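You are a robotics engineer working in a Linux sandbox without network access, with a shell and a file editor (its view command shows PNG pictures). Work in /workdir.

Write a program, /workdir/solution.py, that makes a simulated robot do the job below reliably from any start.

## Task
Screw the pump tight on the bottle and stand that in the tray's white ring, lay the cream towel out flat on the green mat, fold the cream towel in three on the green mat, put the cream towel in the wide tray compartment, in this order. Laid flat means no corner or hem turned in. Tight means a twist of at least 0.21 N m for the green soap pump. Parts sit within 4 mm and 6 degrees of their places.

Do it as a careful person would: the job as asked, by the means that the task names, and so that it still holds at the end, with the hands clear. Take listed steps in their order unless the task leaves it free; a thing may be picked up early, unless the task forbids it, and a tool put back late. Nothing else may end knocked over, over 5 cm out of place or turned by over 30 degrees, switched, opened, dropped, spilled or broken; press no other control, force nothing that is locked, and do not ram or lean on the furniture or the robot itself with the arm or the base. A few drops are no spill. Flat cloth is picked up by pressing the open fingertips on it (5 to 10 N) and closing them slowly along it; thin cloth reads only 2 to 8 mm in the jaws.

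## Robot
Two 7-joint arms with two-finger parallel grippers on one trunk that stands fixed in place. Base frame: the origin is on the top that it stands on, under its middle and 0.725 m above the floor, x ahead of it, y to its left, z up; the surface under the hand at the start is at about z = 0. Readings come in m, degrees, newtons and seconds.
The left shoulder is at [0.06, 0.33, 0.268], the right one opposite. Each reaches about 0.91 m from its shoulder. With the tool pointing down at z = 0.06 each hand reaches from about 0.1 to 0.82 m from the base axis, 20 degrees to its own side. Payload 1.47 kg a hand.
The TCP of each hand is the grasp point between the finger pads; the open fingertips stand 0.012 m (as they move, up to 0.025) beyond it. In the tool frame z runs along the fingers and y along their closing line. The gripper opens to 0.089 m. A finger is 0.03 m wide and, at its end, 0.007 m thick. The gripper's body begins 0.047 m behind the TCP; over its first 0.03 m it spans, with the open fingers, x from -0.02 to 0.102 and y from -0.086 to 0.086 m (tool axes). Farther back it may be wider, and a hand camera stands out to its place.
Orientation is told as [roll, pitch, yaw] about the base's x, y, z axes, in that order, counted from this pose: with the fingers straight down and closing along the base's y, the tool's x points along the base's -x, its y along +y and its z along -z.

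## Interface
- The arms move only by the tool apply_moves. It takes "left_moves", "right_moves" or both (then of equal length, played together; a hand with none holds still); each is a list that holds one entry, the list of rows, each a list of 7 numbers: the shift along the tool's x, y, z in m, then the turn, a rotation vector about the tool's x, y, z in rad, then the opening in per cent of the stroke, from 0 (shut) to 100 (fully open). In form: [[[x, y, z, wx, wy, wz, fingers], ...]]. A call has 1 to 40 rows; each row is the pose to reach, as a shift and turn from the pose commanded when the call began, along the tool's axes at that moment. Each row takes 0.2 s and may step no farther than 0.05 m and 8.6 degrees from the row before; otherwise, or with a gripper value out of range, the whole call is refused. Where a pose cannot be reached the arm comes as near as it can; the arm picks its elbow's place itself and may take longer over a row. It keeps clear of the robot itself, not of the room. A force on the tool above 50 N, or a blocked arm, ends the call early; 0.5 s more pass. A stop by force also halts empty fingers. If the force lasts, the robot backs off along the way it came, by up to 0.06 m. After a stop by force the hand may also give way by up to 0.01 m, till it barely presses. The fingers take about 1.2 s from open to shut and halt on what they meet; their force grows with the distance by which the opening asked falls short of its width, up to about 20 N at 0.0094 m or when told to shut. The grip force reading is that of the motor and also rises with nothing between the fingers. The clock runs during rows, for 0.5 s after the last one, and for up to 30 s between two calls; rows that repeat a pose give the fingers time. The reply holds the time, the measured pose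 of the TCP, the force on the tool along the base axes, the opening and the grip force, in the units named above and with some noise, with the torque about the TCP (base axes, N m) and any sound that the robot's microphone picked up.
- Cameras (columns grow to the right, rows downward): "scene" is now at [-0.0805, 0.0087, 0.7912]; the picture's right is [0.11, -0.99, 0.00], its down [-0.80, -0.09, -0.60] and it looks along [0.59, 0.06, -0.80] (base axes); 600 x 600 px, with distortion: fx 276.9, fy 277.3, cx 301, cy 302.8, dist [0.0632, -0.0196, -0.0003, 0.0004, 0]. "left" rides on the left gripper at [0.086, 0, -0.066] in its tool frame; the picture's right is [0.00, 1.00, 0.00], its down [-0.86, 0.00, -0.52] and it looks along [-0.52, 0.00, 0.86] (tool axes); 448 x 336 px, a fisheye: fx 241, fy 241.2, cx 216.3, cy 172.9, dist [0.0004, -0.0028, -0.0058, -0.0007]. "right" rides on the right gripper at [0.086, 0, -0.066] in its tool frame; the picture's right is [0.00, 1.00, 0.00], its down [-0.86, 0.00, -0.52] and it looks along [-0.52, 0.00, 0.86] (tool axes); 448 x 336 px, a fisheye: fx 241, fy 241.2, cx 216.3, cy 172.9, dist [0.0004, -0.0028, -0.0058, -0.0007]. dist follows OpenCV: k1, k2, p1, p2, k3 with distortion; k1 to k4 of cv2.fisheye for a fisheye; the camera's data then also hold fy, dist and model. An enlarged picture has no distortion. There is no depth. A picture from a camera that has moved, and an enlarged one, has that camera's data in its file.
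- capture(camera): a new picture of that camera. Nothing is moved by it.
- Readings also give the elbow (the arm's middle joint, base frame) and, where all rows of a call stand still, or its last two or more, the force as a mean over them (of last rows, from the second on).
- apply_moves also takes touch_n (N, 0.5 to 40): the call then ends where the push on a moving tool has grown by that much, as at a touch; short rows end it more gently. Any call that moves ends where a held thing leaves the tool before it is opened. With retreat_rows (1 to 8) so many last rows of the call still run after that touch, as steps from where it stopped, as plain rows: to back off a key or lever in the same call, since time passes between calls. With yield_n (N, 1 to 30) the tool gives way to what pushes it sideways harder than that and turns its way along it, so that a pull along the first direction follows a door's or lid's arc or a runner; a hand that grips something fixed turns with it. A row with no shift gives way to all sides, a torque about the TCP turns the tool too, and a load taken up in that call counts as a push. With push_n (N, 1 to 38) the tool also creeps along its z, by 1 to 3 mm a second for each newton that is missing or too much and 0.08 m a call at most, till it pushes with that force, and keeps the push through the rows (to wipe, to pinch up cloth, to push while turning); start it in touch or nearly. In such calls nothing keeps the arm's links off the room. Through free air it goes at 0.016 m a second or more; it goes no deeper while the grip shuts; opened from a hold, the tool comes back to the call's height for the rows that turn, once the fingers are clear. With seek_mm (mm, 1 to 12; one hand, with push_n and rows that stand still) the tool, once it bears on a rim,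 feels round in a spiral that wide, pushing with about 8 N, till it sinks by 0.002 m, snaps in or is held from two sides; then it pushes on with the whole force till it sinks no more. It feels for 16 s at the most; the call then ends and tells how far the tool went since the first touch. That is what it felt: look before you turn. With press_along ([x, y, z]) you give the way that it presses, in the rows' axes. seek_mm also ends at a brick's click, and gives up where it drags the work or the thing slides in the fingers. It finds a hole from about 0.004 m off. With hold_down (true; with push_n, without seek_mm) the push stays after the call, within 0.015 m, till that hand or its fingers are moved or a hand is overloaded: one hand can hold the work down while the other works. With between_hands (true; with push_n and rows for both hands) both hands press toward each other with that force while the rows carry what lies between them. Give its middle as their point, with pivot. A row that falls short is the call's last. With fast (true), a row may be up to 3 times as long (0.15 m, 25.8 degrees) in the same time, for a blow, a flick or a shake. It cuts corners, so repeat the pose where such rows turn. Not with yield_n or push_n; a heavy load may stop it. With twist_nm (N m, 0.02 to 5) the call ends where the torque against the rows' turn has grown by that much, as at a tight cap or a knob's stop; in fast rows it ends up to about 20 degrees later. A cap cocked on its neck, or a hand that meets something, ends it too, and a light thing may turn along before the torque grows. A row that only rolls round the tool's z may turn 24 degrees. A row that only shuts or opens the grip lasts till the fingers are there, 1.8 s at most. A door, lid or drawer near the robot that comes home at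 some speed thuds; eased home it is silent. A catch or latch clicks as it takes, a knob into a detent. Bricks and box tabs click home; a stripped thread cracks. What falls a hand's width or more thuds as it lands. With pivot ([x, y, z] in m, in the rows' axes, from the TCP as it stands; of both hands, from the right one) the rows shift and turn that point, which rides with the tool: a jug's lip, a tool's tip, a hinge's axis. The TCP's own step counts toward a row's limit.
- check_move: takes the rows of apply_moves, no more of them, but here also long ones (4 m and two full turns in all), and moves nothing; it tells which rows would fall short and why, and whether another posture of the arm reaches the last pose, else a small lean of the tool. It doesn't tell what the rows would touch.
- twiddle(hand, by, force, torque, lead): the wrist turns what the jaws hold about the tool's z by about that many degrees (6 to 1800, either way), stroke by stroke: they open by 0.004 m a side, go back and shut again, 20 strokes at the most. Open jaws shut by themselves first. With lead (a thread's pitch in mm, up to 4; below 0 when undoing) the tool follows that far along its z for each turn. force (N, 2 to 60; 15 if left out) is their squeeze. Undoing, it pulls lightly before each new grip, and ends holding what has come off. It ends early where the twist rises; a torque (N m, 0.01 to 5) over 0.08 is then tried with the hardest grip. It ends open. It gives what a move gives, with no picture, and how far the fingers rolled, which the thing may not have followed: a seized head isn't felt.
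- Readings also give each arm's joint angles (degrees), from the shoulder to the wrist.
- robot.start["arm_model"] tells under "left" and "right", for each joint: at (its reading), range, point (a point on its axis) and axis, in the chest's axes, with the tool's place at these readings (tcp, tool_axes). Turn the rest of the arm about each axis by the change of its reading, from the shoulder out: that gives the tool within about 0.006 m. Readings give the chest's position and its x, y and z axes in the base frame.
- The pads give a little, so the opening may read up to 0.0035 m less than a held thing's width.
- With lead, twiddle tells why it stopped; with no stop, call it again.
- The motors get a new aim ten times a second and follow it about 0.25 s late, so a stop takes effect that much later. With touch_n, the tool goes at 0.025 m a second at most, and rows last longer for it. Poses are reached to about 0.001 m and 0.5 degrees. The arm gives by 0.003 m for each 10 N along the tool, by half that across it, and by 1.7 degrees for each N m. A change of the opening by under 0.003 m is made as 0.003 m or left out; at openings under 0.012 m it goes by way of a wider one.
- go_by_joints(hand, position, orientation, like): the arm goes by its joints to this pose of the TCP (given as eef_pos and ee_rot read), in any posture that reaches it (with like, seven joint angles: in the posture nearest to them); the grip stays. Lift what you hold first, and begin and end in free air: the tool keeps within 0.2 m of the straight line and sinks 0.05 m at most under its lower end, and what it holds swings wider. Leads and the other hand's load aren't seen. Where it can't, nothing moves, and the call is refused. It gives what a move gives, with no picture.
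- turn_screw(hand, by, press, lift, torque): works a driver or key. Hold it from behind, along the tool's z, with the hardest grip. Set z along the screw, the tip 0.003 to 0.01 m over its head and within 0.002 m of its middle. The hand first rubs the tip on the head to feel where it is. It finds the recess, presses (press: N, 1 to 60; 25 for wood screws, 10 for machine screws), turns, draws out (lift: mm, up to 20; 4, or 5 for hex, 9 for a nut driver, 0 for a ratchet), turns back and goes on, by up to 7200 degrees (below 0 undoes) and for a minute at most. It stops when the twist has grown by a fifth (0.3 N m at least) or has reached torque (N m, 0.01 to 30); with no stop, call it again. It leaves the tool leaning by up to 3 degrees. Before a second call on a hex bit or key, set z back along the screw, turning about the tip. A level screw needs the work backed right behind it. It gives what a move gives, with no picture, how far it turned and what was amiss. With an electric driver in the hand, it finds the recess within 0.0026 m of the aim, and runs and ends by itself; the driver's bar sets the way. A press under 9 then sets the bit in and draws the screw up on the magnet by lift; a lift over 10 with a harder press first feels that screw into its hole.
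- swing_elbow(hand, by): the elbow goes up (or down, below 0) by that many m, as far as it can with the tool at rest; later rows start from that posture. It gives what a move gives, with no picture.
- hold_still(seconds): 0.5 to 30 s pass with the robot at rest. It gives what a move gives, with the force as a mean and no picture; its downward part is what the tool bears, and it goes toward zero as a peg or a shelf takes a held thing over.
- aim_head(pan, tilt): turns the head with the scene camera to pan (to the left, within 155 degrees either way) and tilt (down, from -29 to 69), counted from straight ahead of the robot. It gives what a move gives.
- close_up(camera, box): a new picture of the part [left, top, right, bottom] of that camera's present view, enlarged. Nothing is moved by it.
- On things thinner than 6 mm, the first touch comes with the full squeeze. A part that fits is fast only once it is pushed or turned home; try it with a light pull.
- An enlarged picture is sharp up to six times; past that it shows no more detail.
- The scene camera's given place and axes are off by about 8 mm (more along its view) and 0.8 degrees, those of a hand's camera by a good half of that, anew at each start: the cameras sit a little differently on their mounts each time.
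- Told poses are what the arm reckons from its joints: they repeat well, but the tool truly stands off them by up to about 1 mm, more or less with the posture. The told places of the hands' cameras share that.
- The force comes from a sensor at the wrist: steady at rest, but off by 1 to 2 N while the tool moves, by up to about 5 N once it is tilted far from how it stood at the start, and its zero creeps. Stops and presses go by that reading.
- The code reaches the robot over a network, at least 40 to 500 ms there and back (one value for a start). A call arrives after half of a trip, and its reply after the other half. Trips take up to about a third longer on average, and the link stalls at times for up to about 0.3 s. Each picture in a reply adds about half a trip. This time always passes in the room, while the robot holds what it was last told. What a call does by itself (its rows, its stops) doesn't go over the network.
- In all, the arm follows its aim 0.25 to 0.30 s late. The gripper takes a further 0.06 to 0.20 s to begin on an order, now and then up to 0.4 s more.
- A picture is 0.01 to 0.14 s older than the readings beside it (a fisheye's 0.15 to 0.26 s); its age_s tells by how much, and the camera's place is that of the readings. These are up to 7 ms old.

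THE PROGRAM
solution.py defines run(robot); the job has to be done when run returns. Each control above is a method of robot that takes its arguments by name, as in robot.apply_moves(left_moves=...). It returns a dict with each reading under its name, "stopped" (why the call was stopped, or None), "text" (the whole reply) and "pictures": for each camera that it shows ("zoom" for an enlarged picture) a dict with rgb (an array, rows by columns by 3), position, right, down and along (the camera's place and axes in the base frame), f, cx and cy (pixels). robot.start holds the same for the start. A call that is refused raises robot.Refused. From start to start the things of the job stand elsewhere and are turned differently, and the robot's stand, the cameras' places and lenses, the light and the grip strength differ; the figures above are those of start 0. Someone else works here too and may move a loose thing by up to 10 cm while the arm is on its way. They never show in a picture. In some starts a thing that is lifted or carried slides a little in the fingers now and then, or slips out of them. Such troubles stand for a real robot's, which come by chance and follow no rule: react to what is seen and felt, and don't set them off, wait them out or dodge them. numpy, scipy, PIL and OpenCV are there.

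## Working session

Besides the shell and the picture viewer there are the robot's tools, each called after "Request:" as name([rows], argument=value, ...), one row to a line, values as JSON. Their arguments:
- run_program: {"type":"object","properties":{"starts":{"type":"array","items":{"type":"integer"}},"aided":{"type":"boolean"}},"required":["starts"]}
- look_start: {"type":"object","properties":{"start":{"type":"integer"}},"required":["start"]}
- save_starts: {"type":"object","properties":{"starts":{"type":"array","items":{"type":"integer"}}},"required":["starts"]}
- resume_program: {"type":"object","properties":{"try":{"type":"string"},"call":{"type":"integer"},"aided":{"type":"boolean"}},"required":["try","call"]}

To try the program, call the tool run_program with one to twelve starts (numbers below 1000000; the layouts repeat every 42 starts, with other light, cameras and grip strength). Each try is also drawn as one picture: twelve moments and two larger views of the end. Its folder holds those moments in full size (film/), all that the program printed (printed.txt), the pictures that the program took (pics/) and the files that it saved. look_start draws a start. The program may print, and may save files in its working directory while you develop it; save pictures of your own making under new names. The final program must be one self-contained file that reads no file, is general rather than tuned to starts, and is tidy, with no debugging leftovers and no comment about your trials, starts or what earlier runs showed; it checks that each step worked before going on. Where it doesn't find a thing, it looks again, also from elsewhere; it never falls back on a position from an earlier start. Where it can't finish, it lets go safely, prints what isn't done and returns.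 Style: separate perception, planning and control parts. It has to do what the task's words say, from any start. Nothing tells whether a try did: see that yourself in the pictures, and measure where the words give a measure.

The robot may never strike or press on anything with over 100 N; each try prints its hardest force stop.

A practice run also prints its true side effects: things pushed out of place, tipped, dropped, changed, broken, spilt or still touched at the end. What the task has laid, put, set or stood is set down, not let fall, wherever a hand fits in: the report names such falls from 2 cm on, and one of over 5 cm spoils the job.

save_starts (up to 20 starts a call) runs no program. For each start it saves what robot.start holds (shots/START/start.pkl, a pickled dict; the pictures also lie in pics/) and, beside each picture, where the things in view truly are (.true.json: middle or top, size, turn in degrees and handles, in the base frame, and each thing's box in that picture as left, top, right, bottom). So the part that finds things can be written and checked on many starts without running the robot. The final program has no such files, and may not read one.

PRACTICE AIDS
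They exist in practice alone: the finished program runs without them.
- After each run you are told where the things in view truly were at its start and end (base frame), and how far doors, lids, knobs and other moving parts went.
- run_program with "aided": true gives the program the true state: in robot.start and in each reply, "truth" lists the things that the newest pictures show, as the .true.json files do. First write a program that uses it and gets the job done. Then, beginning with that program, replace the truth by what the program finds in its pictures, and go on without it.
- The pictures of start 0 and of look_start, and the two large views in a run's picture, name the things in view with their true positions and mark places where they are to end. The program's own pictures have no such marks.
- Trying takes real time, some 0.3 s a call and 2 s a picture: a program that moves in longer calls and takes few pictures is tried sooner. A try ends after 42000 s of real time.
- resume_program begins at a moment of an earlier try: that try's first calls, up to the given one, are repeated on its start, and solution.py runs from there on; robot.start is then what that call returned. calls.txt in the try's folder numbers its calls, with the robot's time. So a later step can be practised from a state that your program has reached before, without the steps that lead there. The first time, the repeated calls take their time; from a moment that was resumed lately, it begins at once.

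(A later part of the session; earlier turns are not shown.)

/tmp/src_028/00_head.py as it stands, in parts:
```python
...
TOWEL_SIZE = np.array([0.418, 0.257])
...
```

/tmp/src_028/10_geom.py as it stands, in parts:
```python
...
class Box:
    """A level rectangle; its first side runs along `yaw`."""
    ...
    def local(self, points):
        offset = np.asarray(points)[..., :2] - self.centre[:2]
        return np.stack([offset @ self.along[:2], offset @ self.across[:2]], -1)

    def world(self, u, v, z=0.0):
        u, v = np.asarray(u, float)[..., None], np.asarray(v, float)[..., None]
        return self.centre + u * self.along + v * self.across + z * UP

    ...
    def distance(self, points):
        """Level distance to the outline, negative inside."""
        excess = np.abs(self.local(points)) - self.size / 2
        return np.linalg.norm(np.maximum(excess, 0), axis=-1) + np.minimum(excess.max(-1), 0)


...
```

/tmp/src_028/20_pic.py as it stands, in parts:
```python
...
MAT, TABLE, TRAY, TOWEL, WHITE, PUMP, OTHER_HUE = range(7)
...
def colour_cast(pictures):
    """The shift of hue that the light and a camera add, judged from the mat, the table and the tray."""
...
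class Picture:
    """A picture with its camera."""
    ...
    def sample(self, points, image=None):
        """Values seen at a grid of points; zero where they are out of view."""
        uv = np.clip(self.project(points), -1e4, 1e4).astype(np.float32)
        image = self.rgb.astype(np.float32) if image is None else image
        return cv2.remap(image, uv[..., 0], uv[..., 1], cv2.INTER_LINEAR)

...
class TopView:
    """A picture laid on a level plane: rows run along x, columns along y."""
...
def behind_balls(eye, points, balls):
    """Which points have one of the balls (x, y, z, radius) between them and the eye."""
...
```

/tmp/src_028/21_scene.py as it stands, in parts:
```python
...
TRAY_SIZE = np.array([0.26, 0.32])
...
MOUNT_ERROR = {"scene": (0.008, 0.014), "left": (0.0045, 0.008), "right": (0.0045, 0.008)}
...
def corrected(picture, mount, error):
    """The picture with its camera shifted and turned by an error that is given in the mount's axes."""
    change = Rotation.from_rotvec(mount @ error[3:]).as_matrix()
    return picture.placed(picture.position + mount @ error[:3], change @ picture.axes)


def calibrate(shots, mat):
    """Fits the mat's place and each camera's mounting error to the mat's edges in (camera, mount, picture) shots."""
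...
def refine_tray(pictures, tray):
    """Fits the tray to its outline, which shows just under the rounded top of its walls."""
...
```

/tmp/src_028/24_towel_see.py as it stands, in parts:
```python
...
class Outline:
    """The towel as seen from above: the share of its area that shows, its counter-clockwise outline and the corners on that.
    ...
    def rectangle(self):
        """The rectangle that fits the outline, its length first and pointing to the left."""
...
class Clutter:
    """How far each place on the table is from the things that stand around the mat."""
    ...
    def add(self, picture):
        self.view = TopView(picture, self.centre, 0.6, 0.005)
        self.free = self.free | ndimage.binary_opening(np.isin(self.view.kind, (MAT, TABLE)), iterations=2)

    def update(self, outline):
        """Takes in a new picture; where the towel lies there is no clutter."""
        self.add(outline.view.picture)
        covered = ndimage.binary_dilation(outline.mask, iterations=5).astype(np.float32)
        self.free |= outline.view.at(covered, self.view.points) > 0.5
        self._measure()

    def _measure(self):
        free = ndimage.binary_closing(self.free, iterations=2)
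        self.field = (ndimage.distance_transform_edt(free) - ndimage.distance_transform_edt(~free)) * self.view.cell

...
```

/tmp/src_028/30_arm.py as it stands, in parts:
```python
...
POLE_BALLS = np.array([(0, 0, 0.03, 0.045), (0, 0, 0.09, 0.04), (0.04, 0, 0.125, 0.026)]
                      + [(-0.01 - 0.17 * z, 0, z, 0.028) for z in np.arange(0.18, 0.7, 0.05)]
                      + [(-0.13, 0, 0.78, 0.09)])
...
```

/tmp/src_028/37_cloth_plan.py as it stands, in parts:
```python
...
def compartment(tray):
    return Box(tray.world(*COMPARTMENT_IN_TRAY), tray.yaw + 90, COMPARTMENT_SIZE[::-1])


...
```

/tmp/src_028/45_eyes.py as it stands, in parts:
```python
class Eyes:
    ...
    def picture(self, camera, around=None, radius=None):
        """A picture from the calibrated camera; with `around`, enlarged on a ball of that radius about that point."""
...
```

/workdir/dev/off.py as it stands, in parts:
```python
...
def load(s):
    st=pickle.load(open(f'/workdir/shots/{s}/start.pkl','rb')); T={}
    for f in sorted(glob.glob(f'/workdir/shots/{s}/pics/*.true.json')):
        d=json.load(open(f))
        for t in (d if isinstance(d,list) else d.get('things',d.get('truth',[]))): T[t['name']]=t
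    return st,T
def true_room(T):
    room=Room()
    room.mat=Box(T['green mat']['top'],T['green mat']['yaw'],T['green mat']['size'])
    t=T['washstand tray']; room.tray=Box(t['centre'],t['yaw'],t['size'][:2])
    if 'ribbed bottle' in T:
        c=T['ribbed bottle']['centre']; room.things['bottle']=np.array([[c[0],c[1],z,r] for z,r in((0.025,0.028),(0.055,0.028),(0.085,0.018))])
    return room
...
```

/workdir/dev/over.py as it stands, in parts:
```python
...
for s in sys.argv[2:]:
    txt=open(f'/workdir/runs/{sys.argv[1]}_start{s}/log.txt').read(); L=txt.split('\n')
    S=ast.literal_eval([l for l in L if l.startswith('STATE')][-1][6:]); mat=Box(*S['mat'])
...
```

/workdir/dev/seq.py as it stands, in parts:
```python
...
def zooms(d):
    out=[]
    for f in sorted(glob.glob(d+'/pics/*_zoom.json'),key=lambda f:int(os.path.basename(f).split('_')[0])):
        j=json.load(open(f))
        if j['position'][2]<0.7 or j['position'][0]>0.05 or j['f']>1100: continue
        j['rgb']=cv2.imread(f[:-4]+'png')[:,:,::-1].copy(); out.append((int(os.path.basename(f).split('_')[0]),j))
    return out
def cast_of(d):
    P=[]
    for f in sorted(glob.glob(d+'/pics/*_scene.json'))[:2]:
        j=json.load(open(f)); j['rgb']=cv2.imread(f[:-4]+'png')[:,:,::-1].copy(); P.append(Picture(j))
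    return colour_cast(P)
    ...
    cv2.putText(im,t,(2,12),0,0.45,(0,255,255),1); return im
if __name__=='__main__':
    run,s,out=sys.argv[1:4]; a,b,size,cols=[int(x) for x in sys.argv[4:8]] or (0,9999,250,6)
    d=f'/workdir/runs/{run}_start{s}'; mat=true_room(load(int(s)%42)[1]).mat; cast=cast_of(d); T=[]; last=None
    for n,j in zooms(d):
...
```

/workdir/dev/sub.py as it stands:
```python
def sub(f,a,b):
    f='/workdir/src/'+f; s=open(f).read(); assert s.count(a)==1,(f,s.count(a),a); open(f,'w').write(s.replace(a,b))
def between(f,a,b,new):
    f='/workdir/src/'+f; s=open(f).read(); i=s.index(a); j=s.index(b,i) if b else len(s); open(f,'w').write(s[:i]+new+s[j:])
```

View /tmp/s323.png

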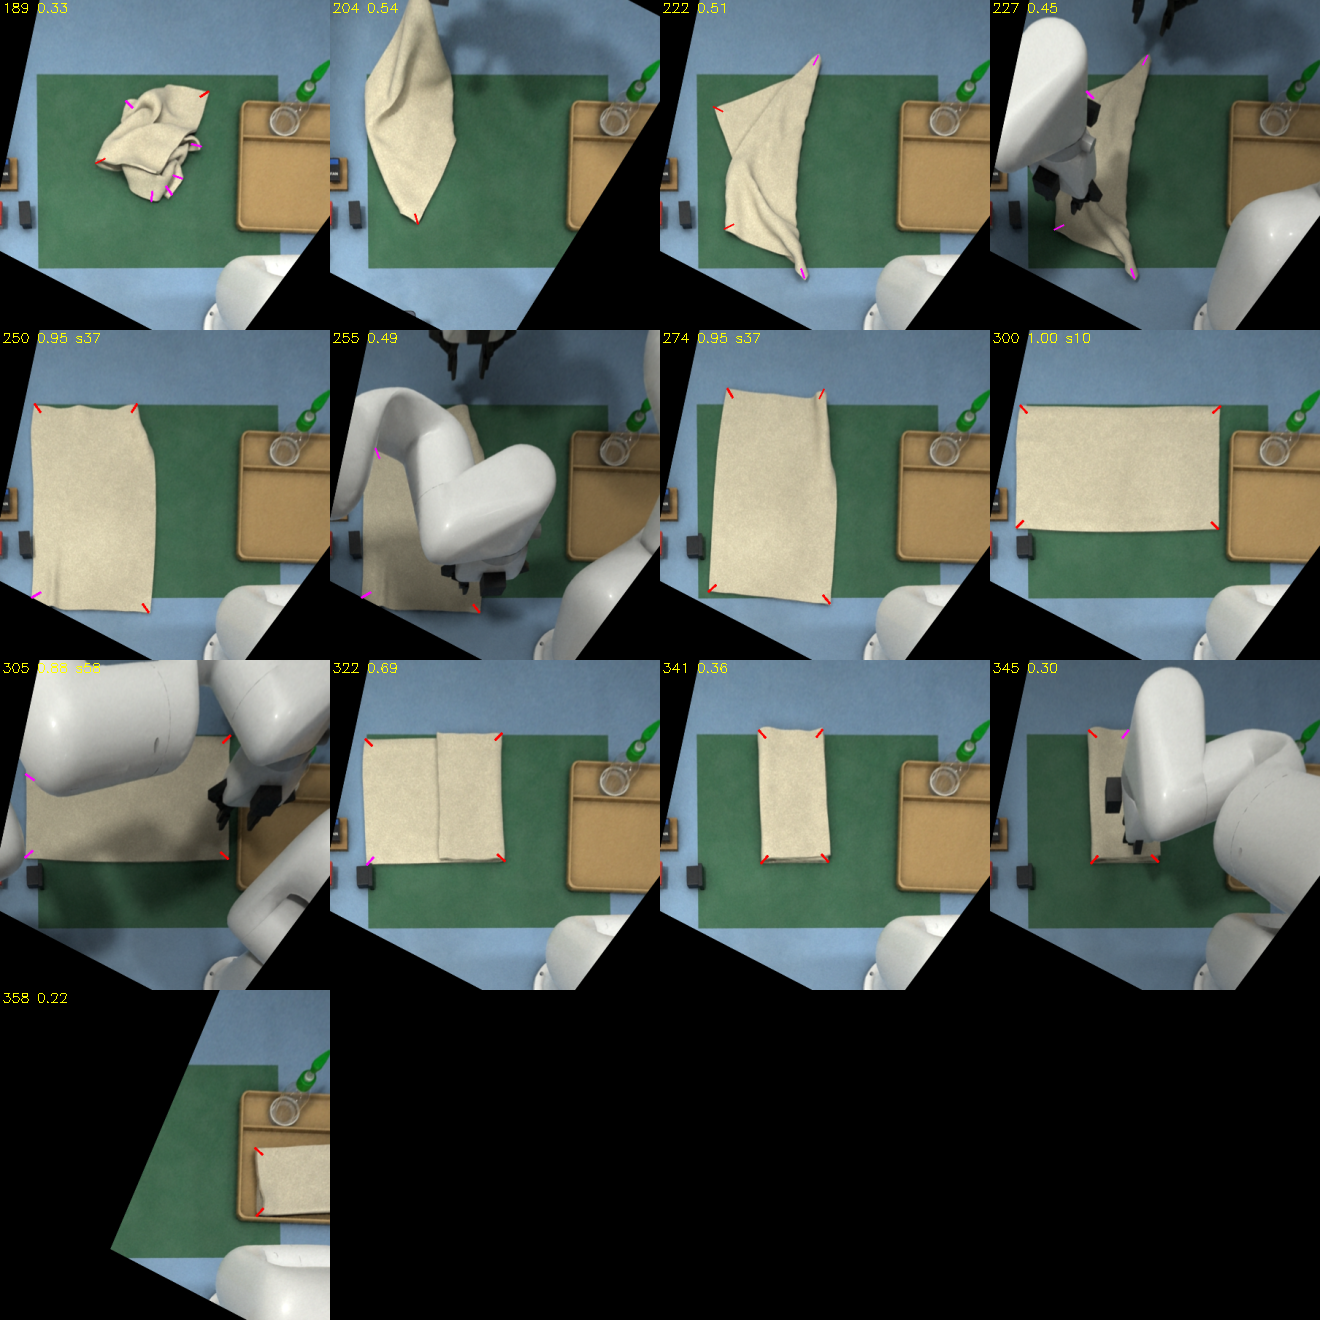

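View /tmp/s317.png

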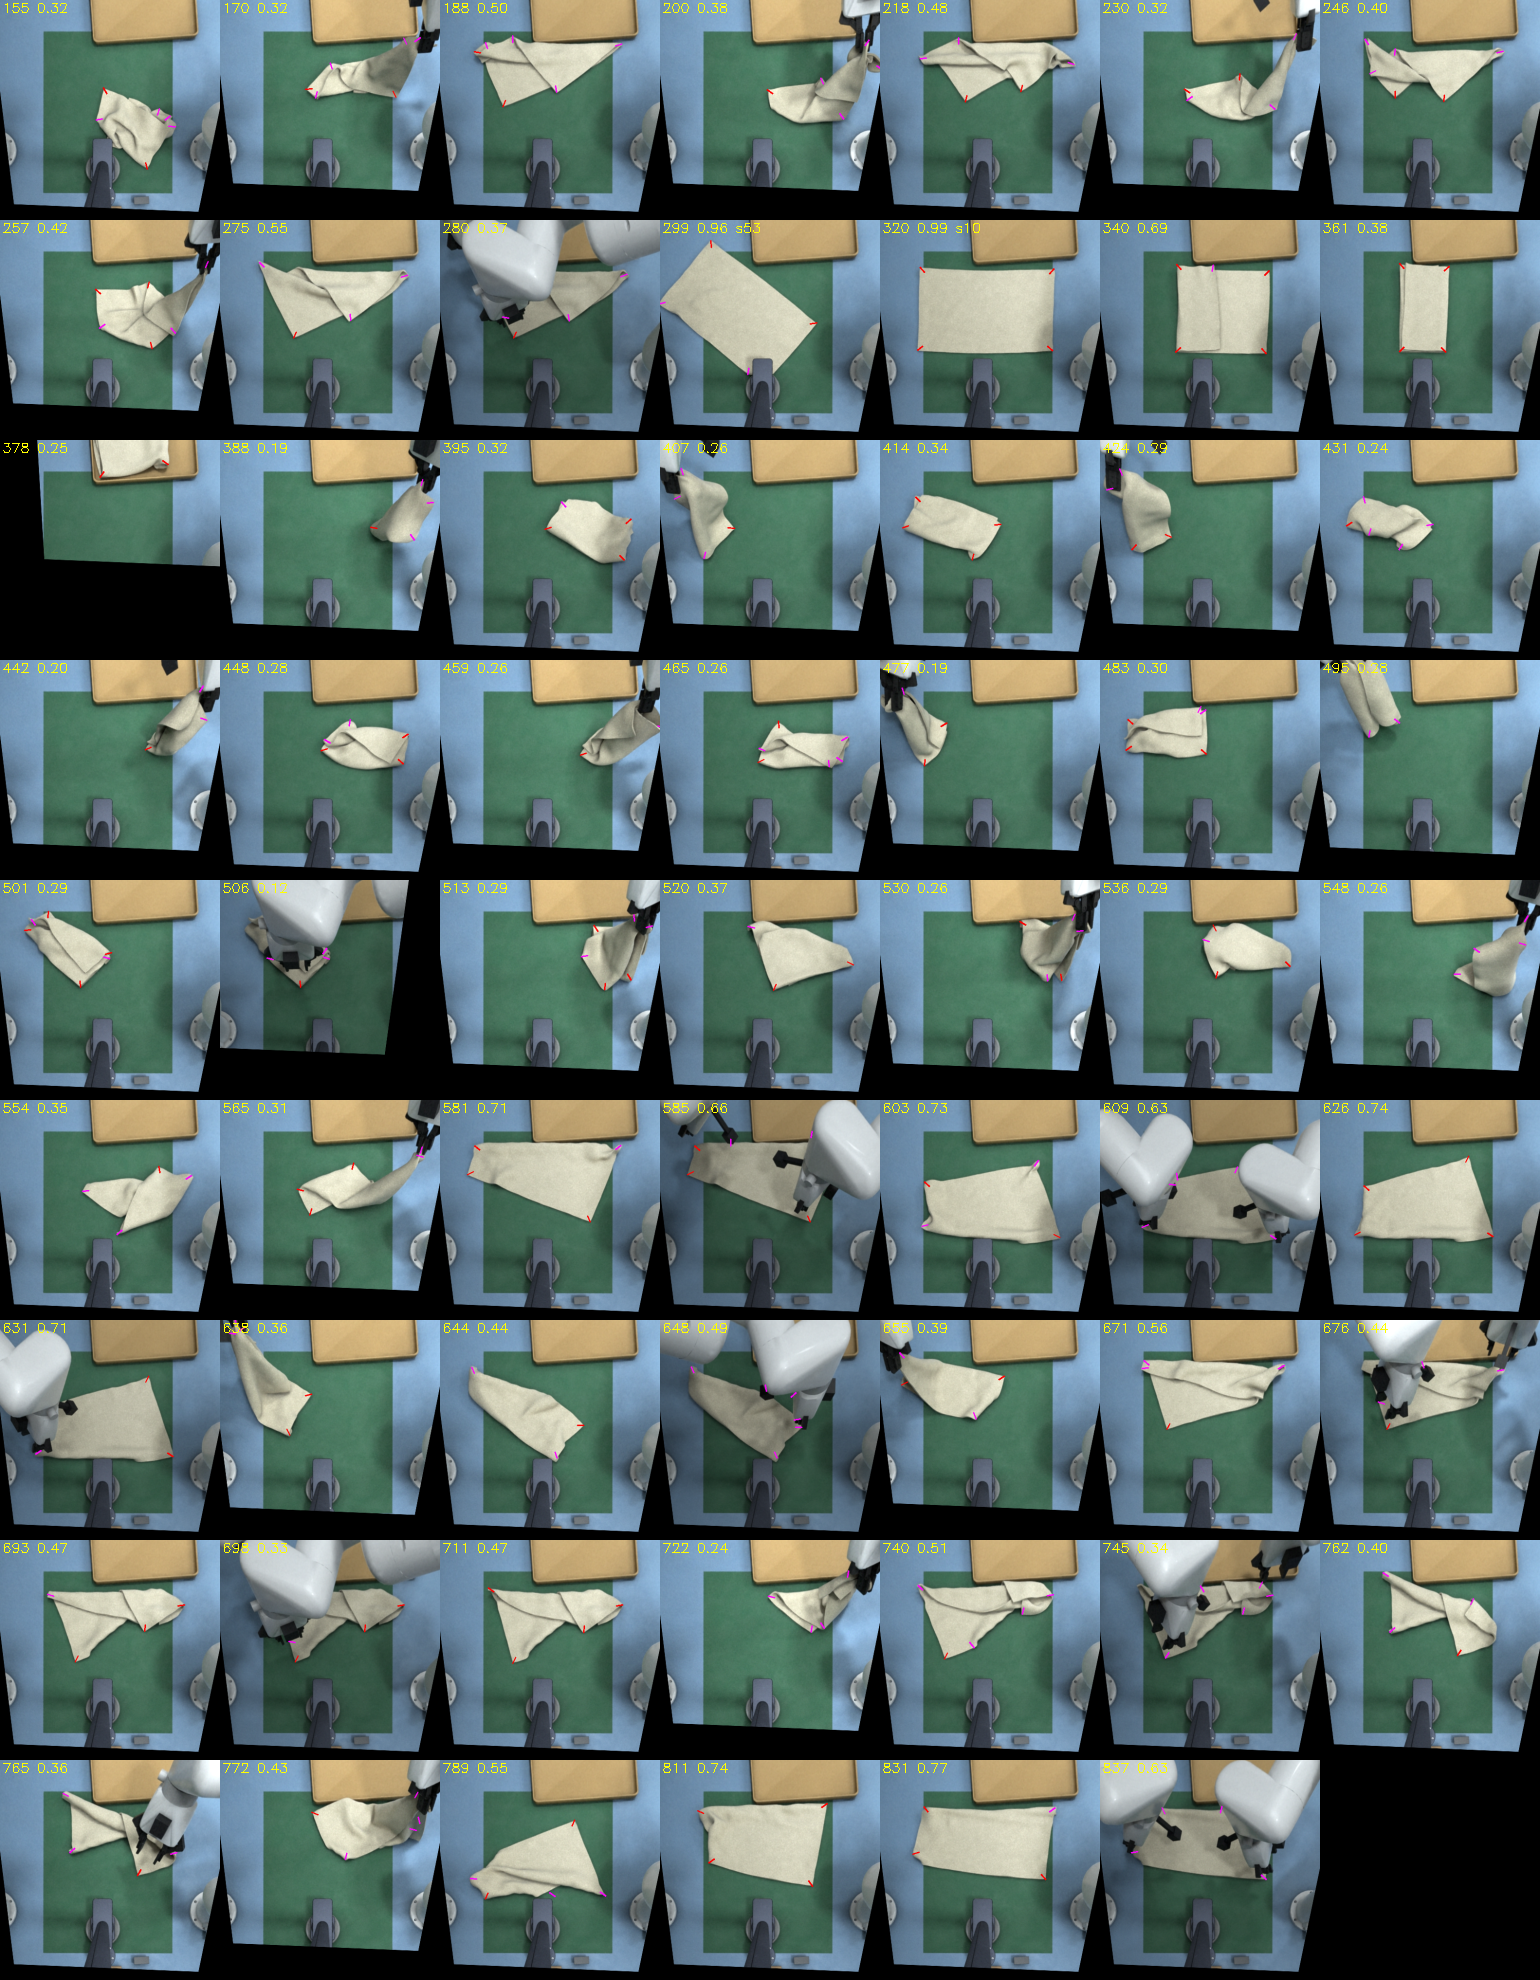

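View /tmp/s313.png

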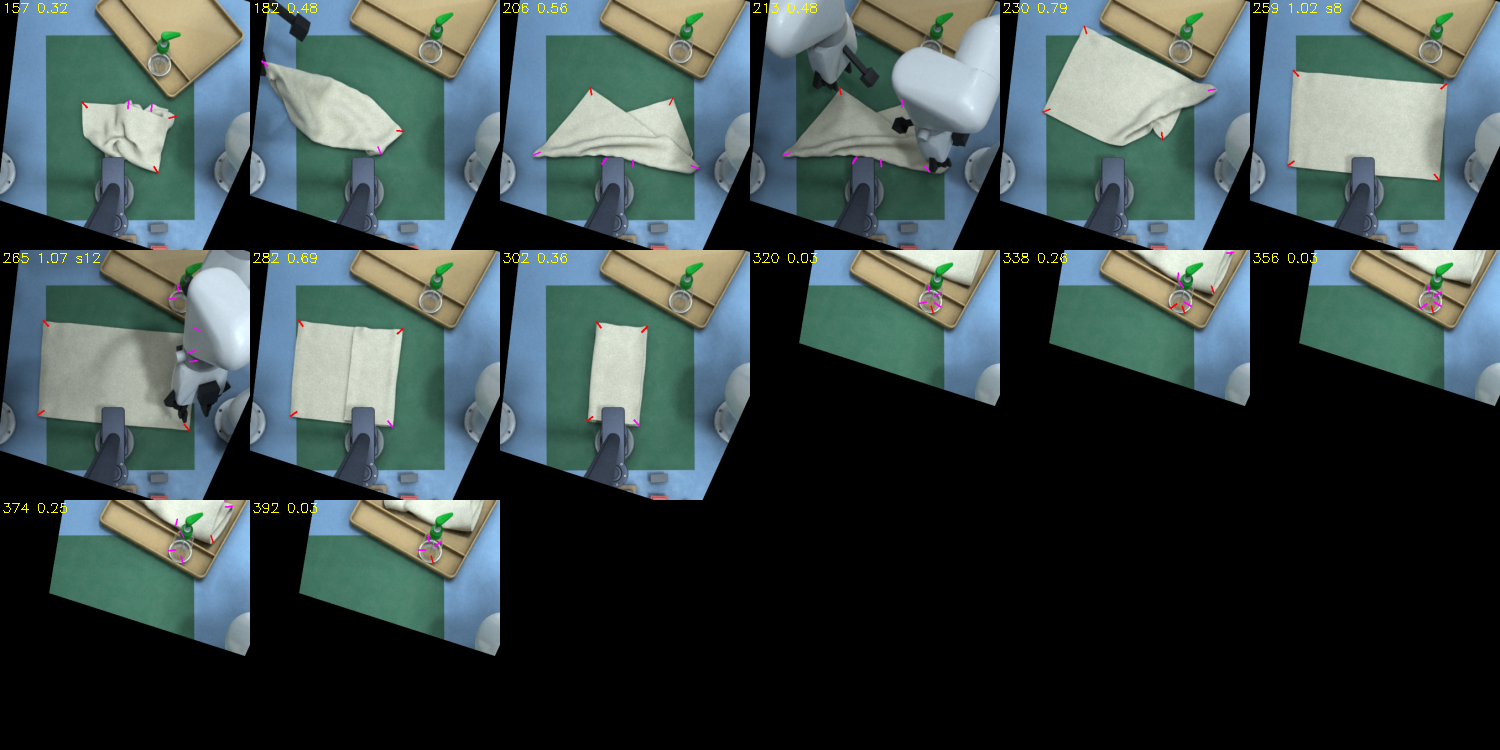

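```bash
cd /workdir && cat > dev/stowed.py <<'EOF'
# stowed.py run out starts...: the head's zooms on the compartment, with the outline as the program sees it
import sys,re
src_=open('/workdir/dev/seq.py').read(); exec(src_[:src_.index("if __name__")])
END={296:(.341,-.32,-10),297:(.507,-.098,-179),301:(.576,-.113,110),303:(.458,-.331,80),307:(.201,.057,-1),310:(.315,-.344,75),313:(.492,-.16,-30),315:(.347,-.335,-112),317:(.525,-.12,-176),323:(.382,-.501,178),329:(.548,-.037,74),332:(.259,.097,75)}
def centre_of(j):
    p=Picture(j); ray=p.axes@[(j['rgb'].shape[1]/2-j['cx'])/j['f'],(j['rgb'].shape[0]/2-j['cy'])/j['f'],1]; return p.position-ray*p.position[2]/ray[2]
def in_tray(d,s):
    e=END[s]; tray=Box(e[:2],e[2],TRAY_SIZE); comp=compartment(tray); cast=cast_of(d); mat=true_room(load(s%42)[1]).mat; last=None
    for n,j in zooms(d):
        if np.linalg.norm(centre_of(j)-comp.centre)>0.05: continue
        p=Picture(j,cast); o=Outline(p,comp.centre,0.0164,lambda P:behind_balls(p.position,P,(POLE_BALLS+[0,0,0,0.012])[:-2]),lambda P:(mat.distance(P)<0.02)|(tray.distance(P)<0))
        if not len(o.points) or comp.distance(o.points.mean(0))>0 or (last and n-last<8): continue
        last=n; yield n,o,comp
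if __name__=='__main__':
    T=[]; size=300
    for s in map(int,sys.argv[3:]):
        for n,o,comp in in_tray(f'/workdir/runs/{sys.argv[1]}_start{s}',s):
            G=comp.world(*np.meshgrid(np.linspace(-.2,.2,size),np.linspace(.15,-.15,size*3//4)),0.0164); im=o.view.picture.sample(G)
            im=np.clip(im*215/np.percentile(im,96),0,255).astype(np.uint8)[:,:,::-1].copy()
            for u,v in comp.local(o.points[::2]): cv2.circle(im,(int((u+.2)/.4*size),int((.15-v)/.4*size)),0,(0,0,255),-1)
            b=o.rectangle(); t=f'{s}/{n} {o.share:.2f} {b.size[0]*1000:.0f}x{b.size[1]*1000:.0f} f{o.share*TOWEL_SIZE.prod()/b.size.prod():.2f} d{comp.distance(o.points).max()*1000:.0f}'
            cv2.putText(im,t,(2,12),0,0.45,(0,0,0),3); cv2.putText(im,t,(2,12),0,0.45,(0,255,255),1); T.append(im)
    cols=5; T+=[np.zeros_like(T[0])]*(-len(T)%cols)
    cv2.imwrite(sys.argv[2],np.vstack([np.hstack(T[i:i+cols]) for i in range(0,len(T),cols)]))
EOF
python3 dev/stowed.py 028 /tmp/st.png 296 297 301 303 307 310 313 315 317 323 329 332
```

```text
(no output)
```

View /tmp/st.png

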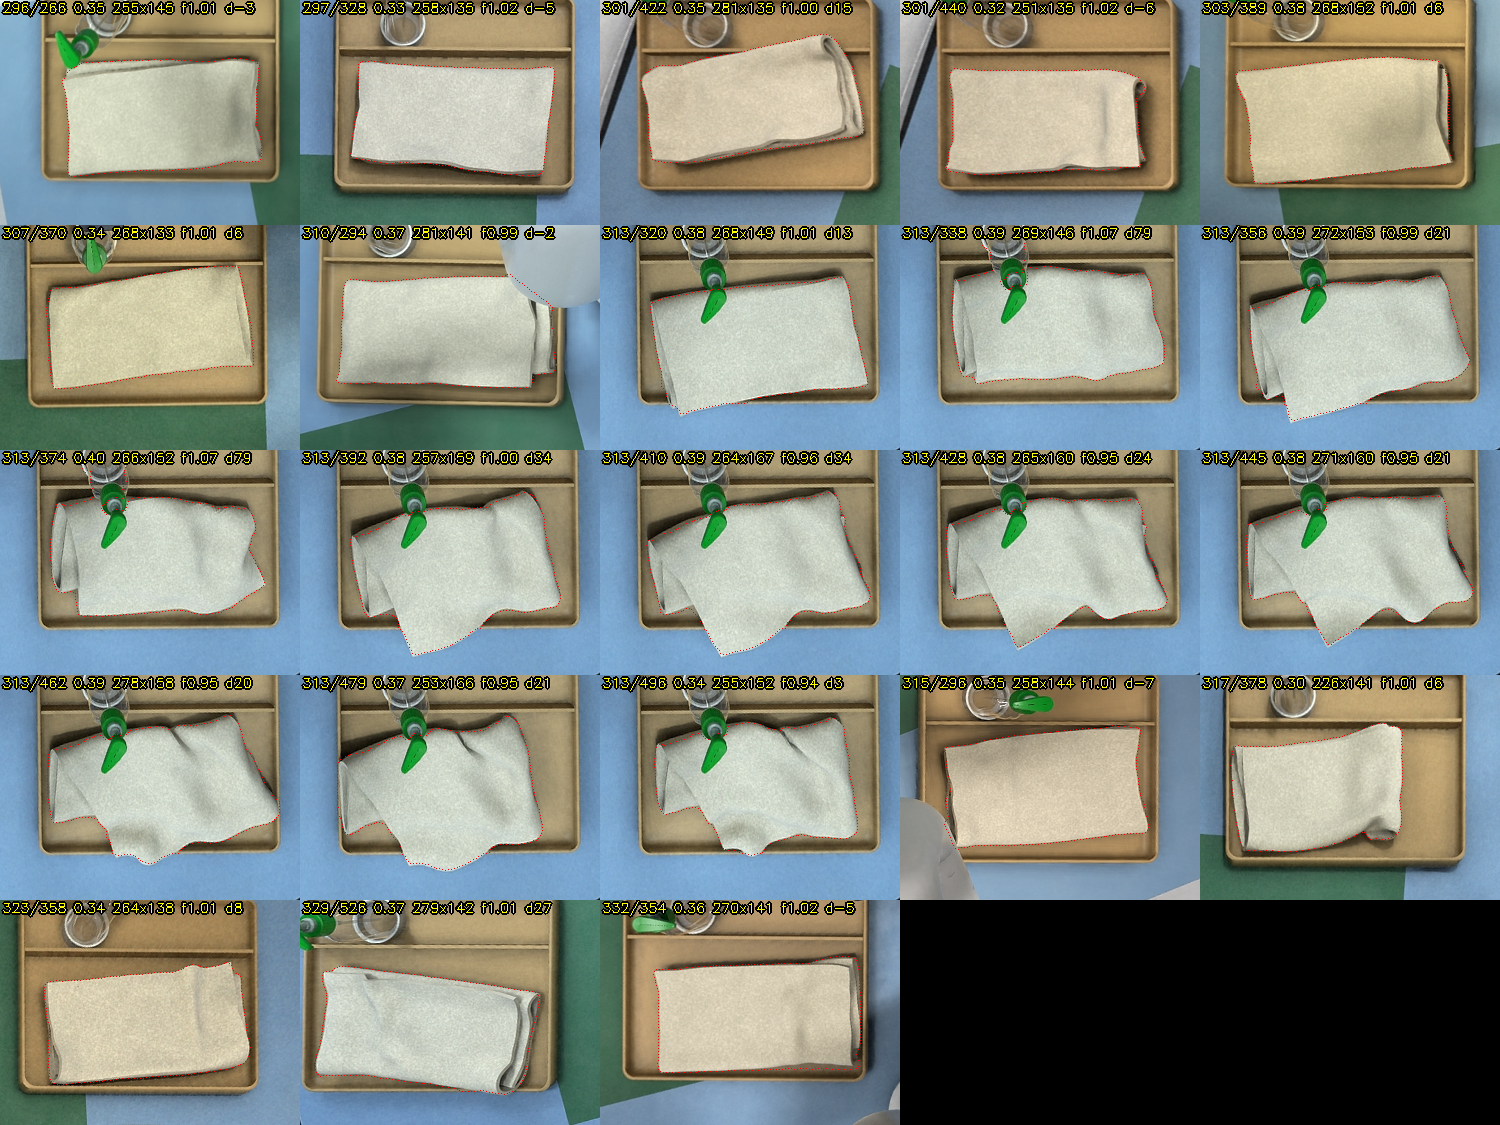

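```bash
cd /workdir && cat > dev/clut.py <<'EOF'
# clut.py run out starts...: rebuilds the survey from a try's pictures and draws the clutter map
import sys,re
src_=open('/workdir/dev/seq.py').read(); exec(src_[:src_.index("if __name__")])
def survey_of(d,s):
    f0=f'/tmp/surv_{os.path.basename(d)}.pkl'; room=true_room(load(s%42)[1])
    if not os.path.exists(f0):
        shots=[]
        for f in sorted(glob.glob(d+'/pics/*.json'),key=lambda f:int(os.path.basename(f).split('_')[0])):
            cam=os.path.basename(f)[:-5].split('_')[1]
            if cam=='zoom': break
            j=json.load(open(f)); j['rgb']=cv2.imread(f[:-4]+'png')[:,:,::-1].copy(); shots.append((cam,Picture(j).axes,Picture(j)))
        casts={c:colour_cast([p for k,_,p in shots if k==c]) for c in MOUNT_ERROR}
        shots=[(c,m,Picture(p.data,casts[c])) for c,m,p in shots]
        mat,err=calibrate(shots,room.mat); ov=[corrected(p,m,err[c]) for c,m,p in shots]
        tray=refine_tray(ov,room.tray)
        pickle.dump(((mat.centre,mat.yaw,mat.size),(tray.centre,tray.yaw,tray.size),[(p.data,p.cast) for p in ov],err,[c for c,_,_ in shots]),open(f0,'wb'))
    m,t,ov,err,cams=pickle.load(open(f0,'rb')); room.mat,room.tray=Box(*m),Box(*t); ov=[Picture(*p) for p in ov]
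    def head(j): p=Picture(j,ov[cams.index('scene')].cast); return corrected(p,p.axes,err['scene'])
    return room,ov,head,cams
if __name__=='__main__':
    T=[]
    for a in sys.argv[2:]:
        run,s=a.split(':'); d=f'/workdir/runs/{run}_start{s}'; room,ov,head,cams=survey_of(d,int(s))
        C=Clutter(room.mat,room.tray,ov); n,j=zooms(d)[0]; p=head(j)
        C.update(Outline(p,room.mat.centre,0.004,lambda P:behind_balls(p.position,P,(POLE_BALLS+[0,0,0,0.012])[:-2]),lambda P:room.mat.distance(P)<0.02))
        sc=[q for q,c in zip(ov,cams) if c=='scene'][-1]; v=TopView(sc,room.mat.centre,0.42,0.00225); im=np.clip(v.colours*200/np.percentile(v.colours,96),0,255).astype(np.uint8)[:,:,::-1].copy()
        F=C.distance(v.points); m=(F<0).astype(np.uint8); im[m!=cv2.erode(m,np.ones((3,3),np.uint8))]=(0,0,255)
        im=im[::-1,::-1].copy(); cv2.putText(im,a,(2,12),0,0.5,(0,255,255),1); T.append(im)
    cols=4; T+=[np.zeros_like(T[0])]*(-len(T)%cols)
    cv2.imwrite(sys.argv[1],np.vstack([np.hstack(T[i:i+cols]) for i in range(0,len(T),cols)]))
EOF
time python3 dev/clut.py /tmp/cl.png 028:323 028:296 028:303 028:310 028:315 028:307 028:313 028:317; grep -h -A12 '"blank module"' shots/29/pics/*scene*.true.json | head -30 | tr -d '\n ' | cut -c1-400
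```

```text
{"time_s":0.0,"things":[{"name":"washstandtray","centre":[0.382,-0.501,0.01],"size":[0.26,0.32,0.02],"yaw":178.0,"tilt":0,"foot_top_z":[0.0,0.02],"box":[296,238,369,325]},{"name":"ribbedbottle","centre":[0.354,-0.57,0.051],"size":[0.05,0.05,0.09],"yaw":178.0,"tilt":0,"foot_top_z":[0.006,0.096]},{"name":"greensoappump","centre":[0.361,-0.442,0.02],"size":[0.029,0.029,0.094],"yaw":94.0,"tilt":90,"fo
real	1m0.218s
user	1m13.927s
sys	0m0.629s
```

View /tmp/cl.png

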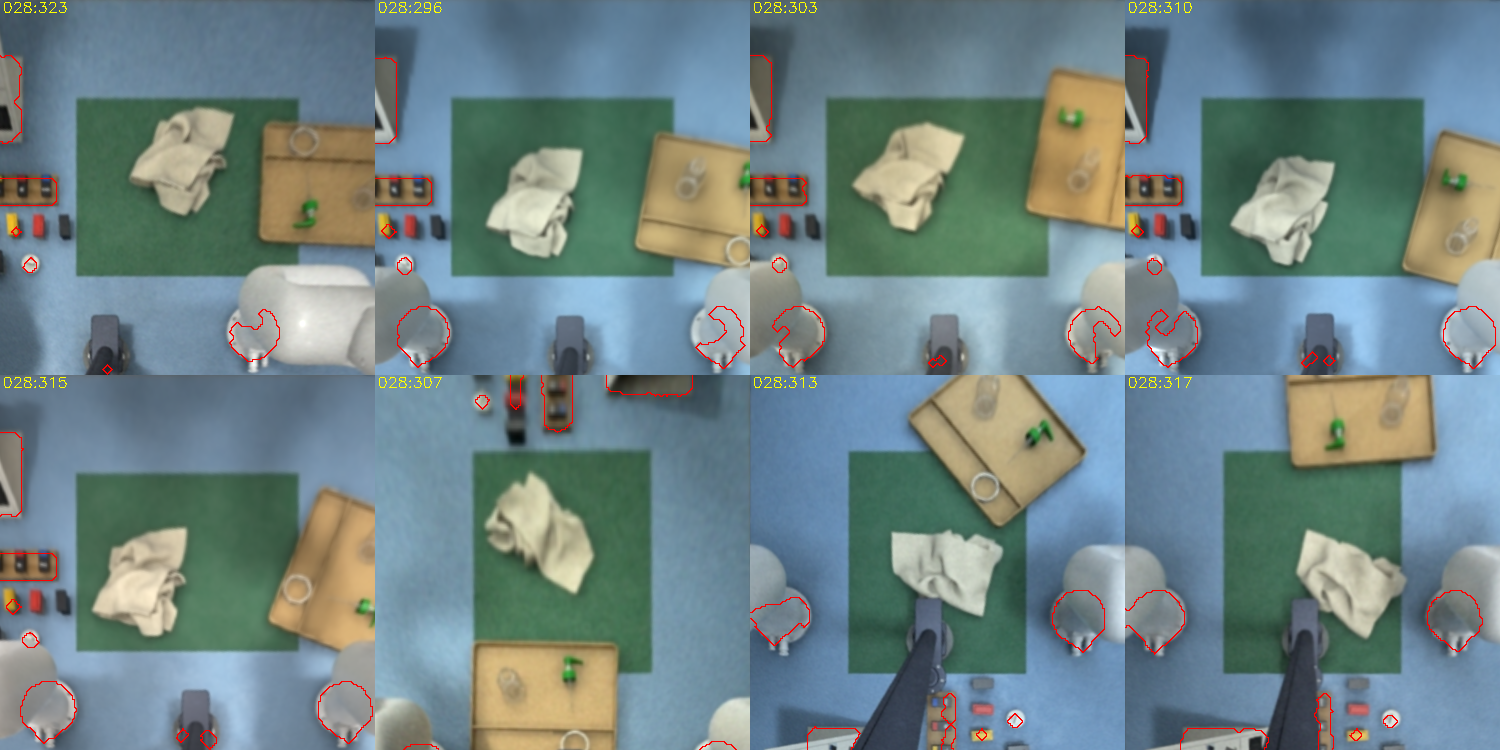

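```bash
cd /workdir && cat > /tmp/ed6.py <<'EOF'
exec(open('/workdir/dev/sub.py').read())
F='24_towel_see.py'
between(F,'    def add(self, picture):','    def update(self, outline):','''    def add(self, picture):
        """Takes in where a picture shows bare mat or table; small dark patches are things, whatever their hue."""
        self.view = TopView(picture, self.centre, 0.6, 0.005)
        light = self.view.colours.mean(-1)
        bare = np.isin(self.view.kind, (MAT, TABLE)) & (light > 0.7 * ndimage.grey_closing(light, 11))
        self.free = self.free | ndimage.binary_opening(bare, iterations=2)

''')
between(F,'    def _measure(self):','    def distance(self, points):','''    def _measure(self):
        labels, _ = ndimage.label(~self.free)
        free = ~ndimage.binary_dilation(~self.free & (np.bincount(labels.ravel())[labels] > 4))
        self.field = (ndimage.distance_transform_edt(free) - ndimage.distance_transform_edt(~free)) * self.view.cell

''')
EOF
python3 /tmp/ed6.py; (python3 dev/clut.py /tmp/cl.png 028:323 028:296 028:303 028:310 028:315 028:307 028:313 028:317 028:297 028:301 028:329 028:332 &  python3 dev/clut.py /tmp/cl2.png 027:252 027:253 027:257 027:258 027:263 027:269 027:277 027:279 027:284 027:288 027:293 026:222; wait); python3 -c "
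import json,glob
for f in glob.glob('/workdir/shots/29/pics/*.true.json'):
    for t in json.load(open(f))['things']:
        if 'module' in t['name']: print(t['name'],t['centre'],t['size'])
"
```

```text
blank module [0.285, 0.092, 0.016] [0.022, 0.045, 0.032]
red switch module [0.285, 0.148, 0.018] [0.022, 0.045, 0.036]
yellow switch module [0.287, 0.204, 0.018] [0.022, 0.045, 0.036]
blank module [0.285, 0.092, 0.016] [0.022, 0.045, 0.032]
red switch module [0.285, 0.148, 0.018] [0.022, 0.045, 0.036]
yellow switch module [0.287, 0.204, 0.018] [0.022, 0.045, 0.036]
blank module [0.285, 0.092, 0.016] [0.022, 0.045, 0.032]
red switch module [0.285, 0.148, 0.018] [0.022, 0.045, 0.036]
yellow switch module [0.287, 0.204, 0.018] [0.022, 0.045, 0.036]
```

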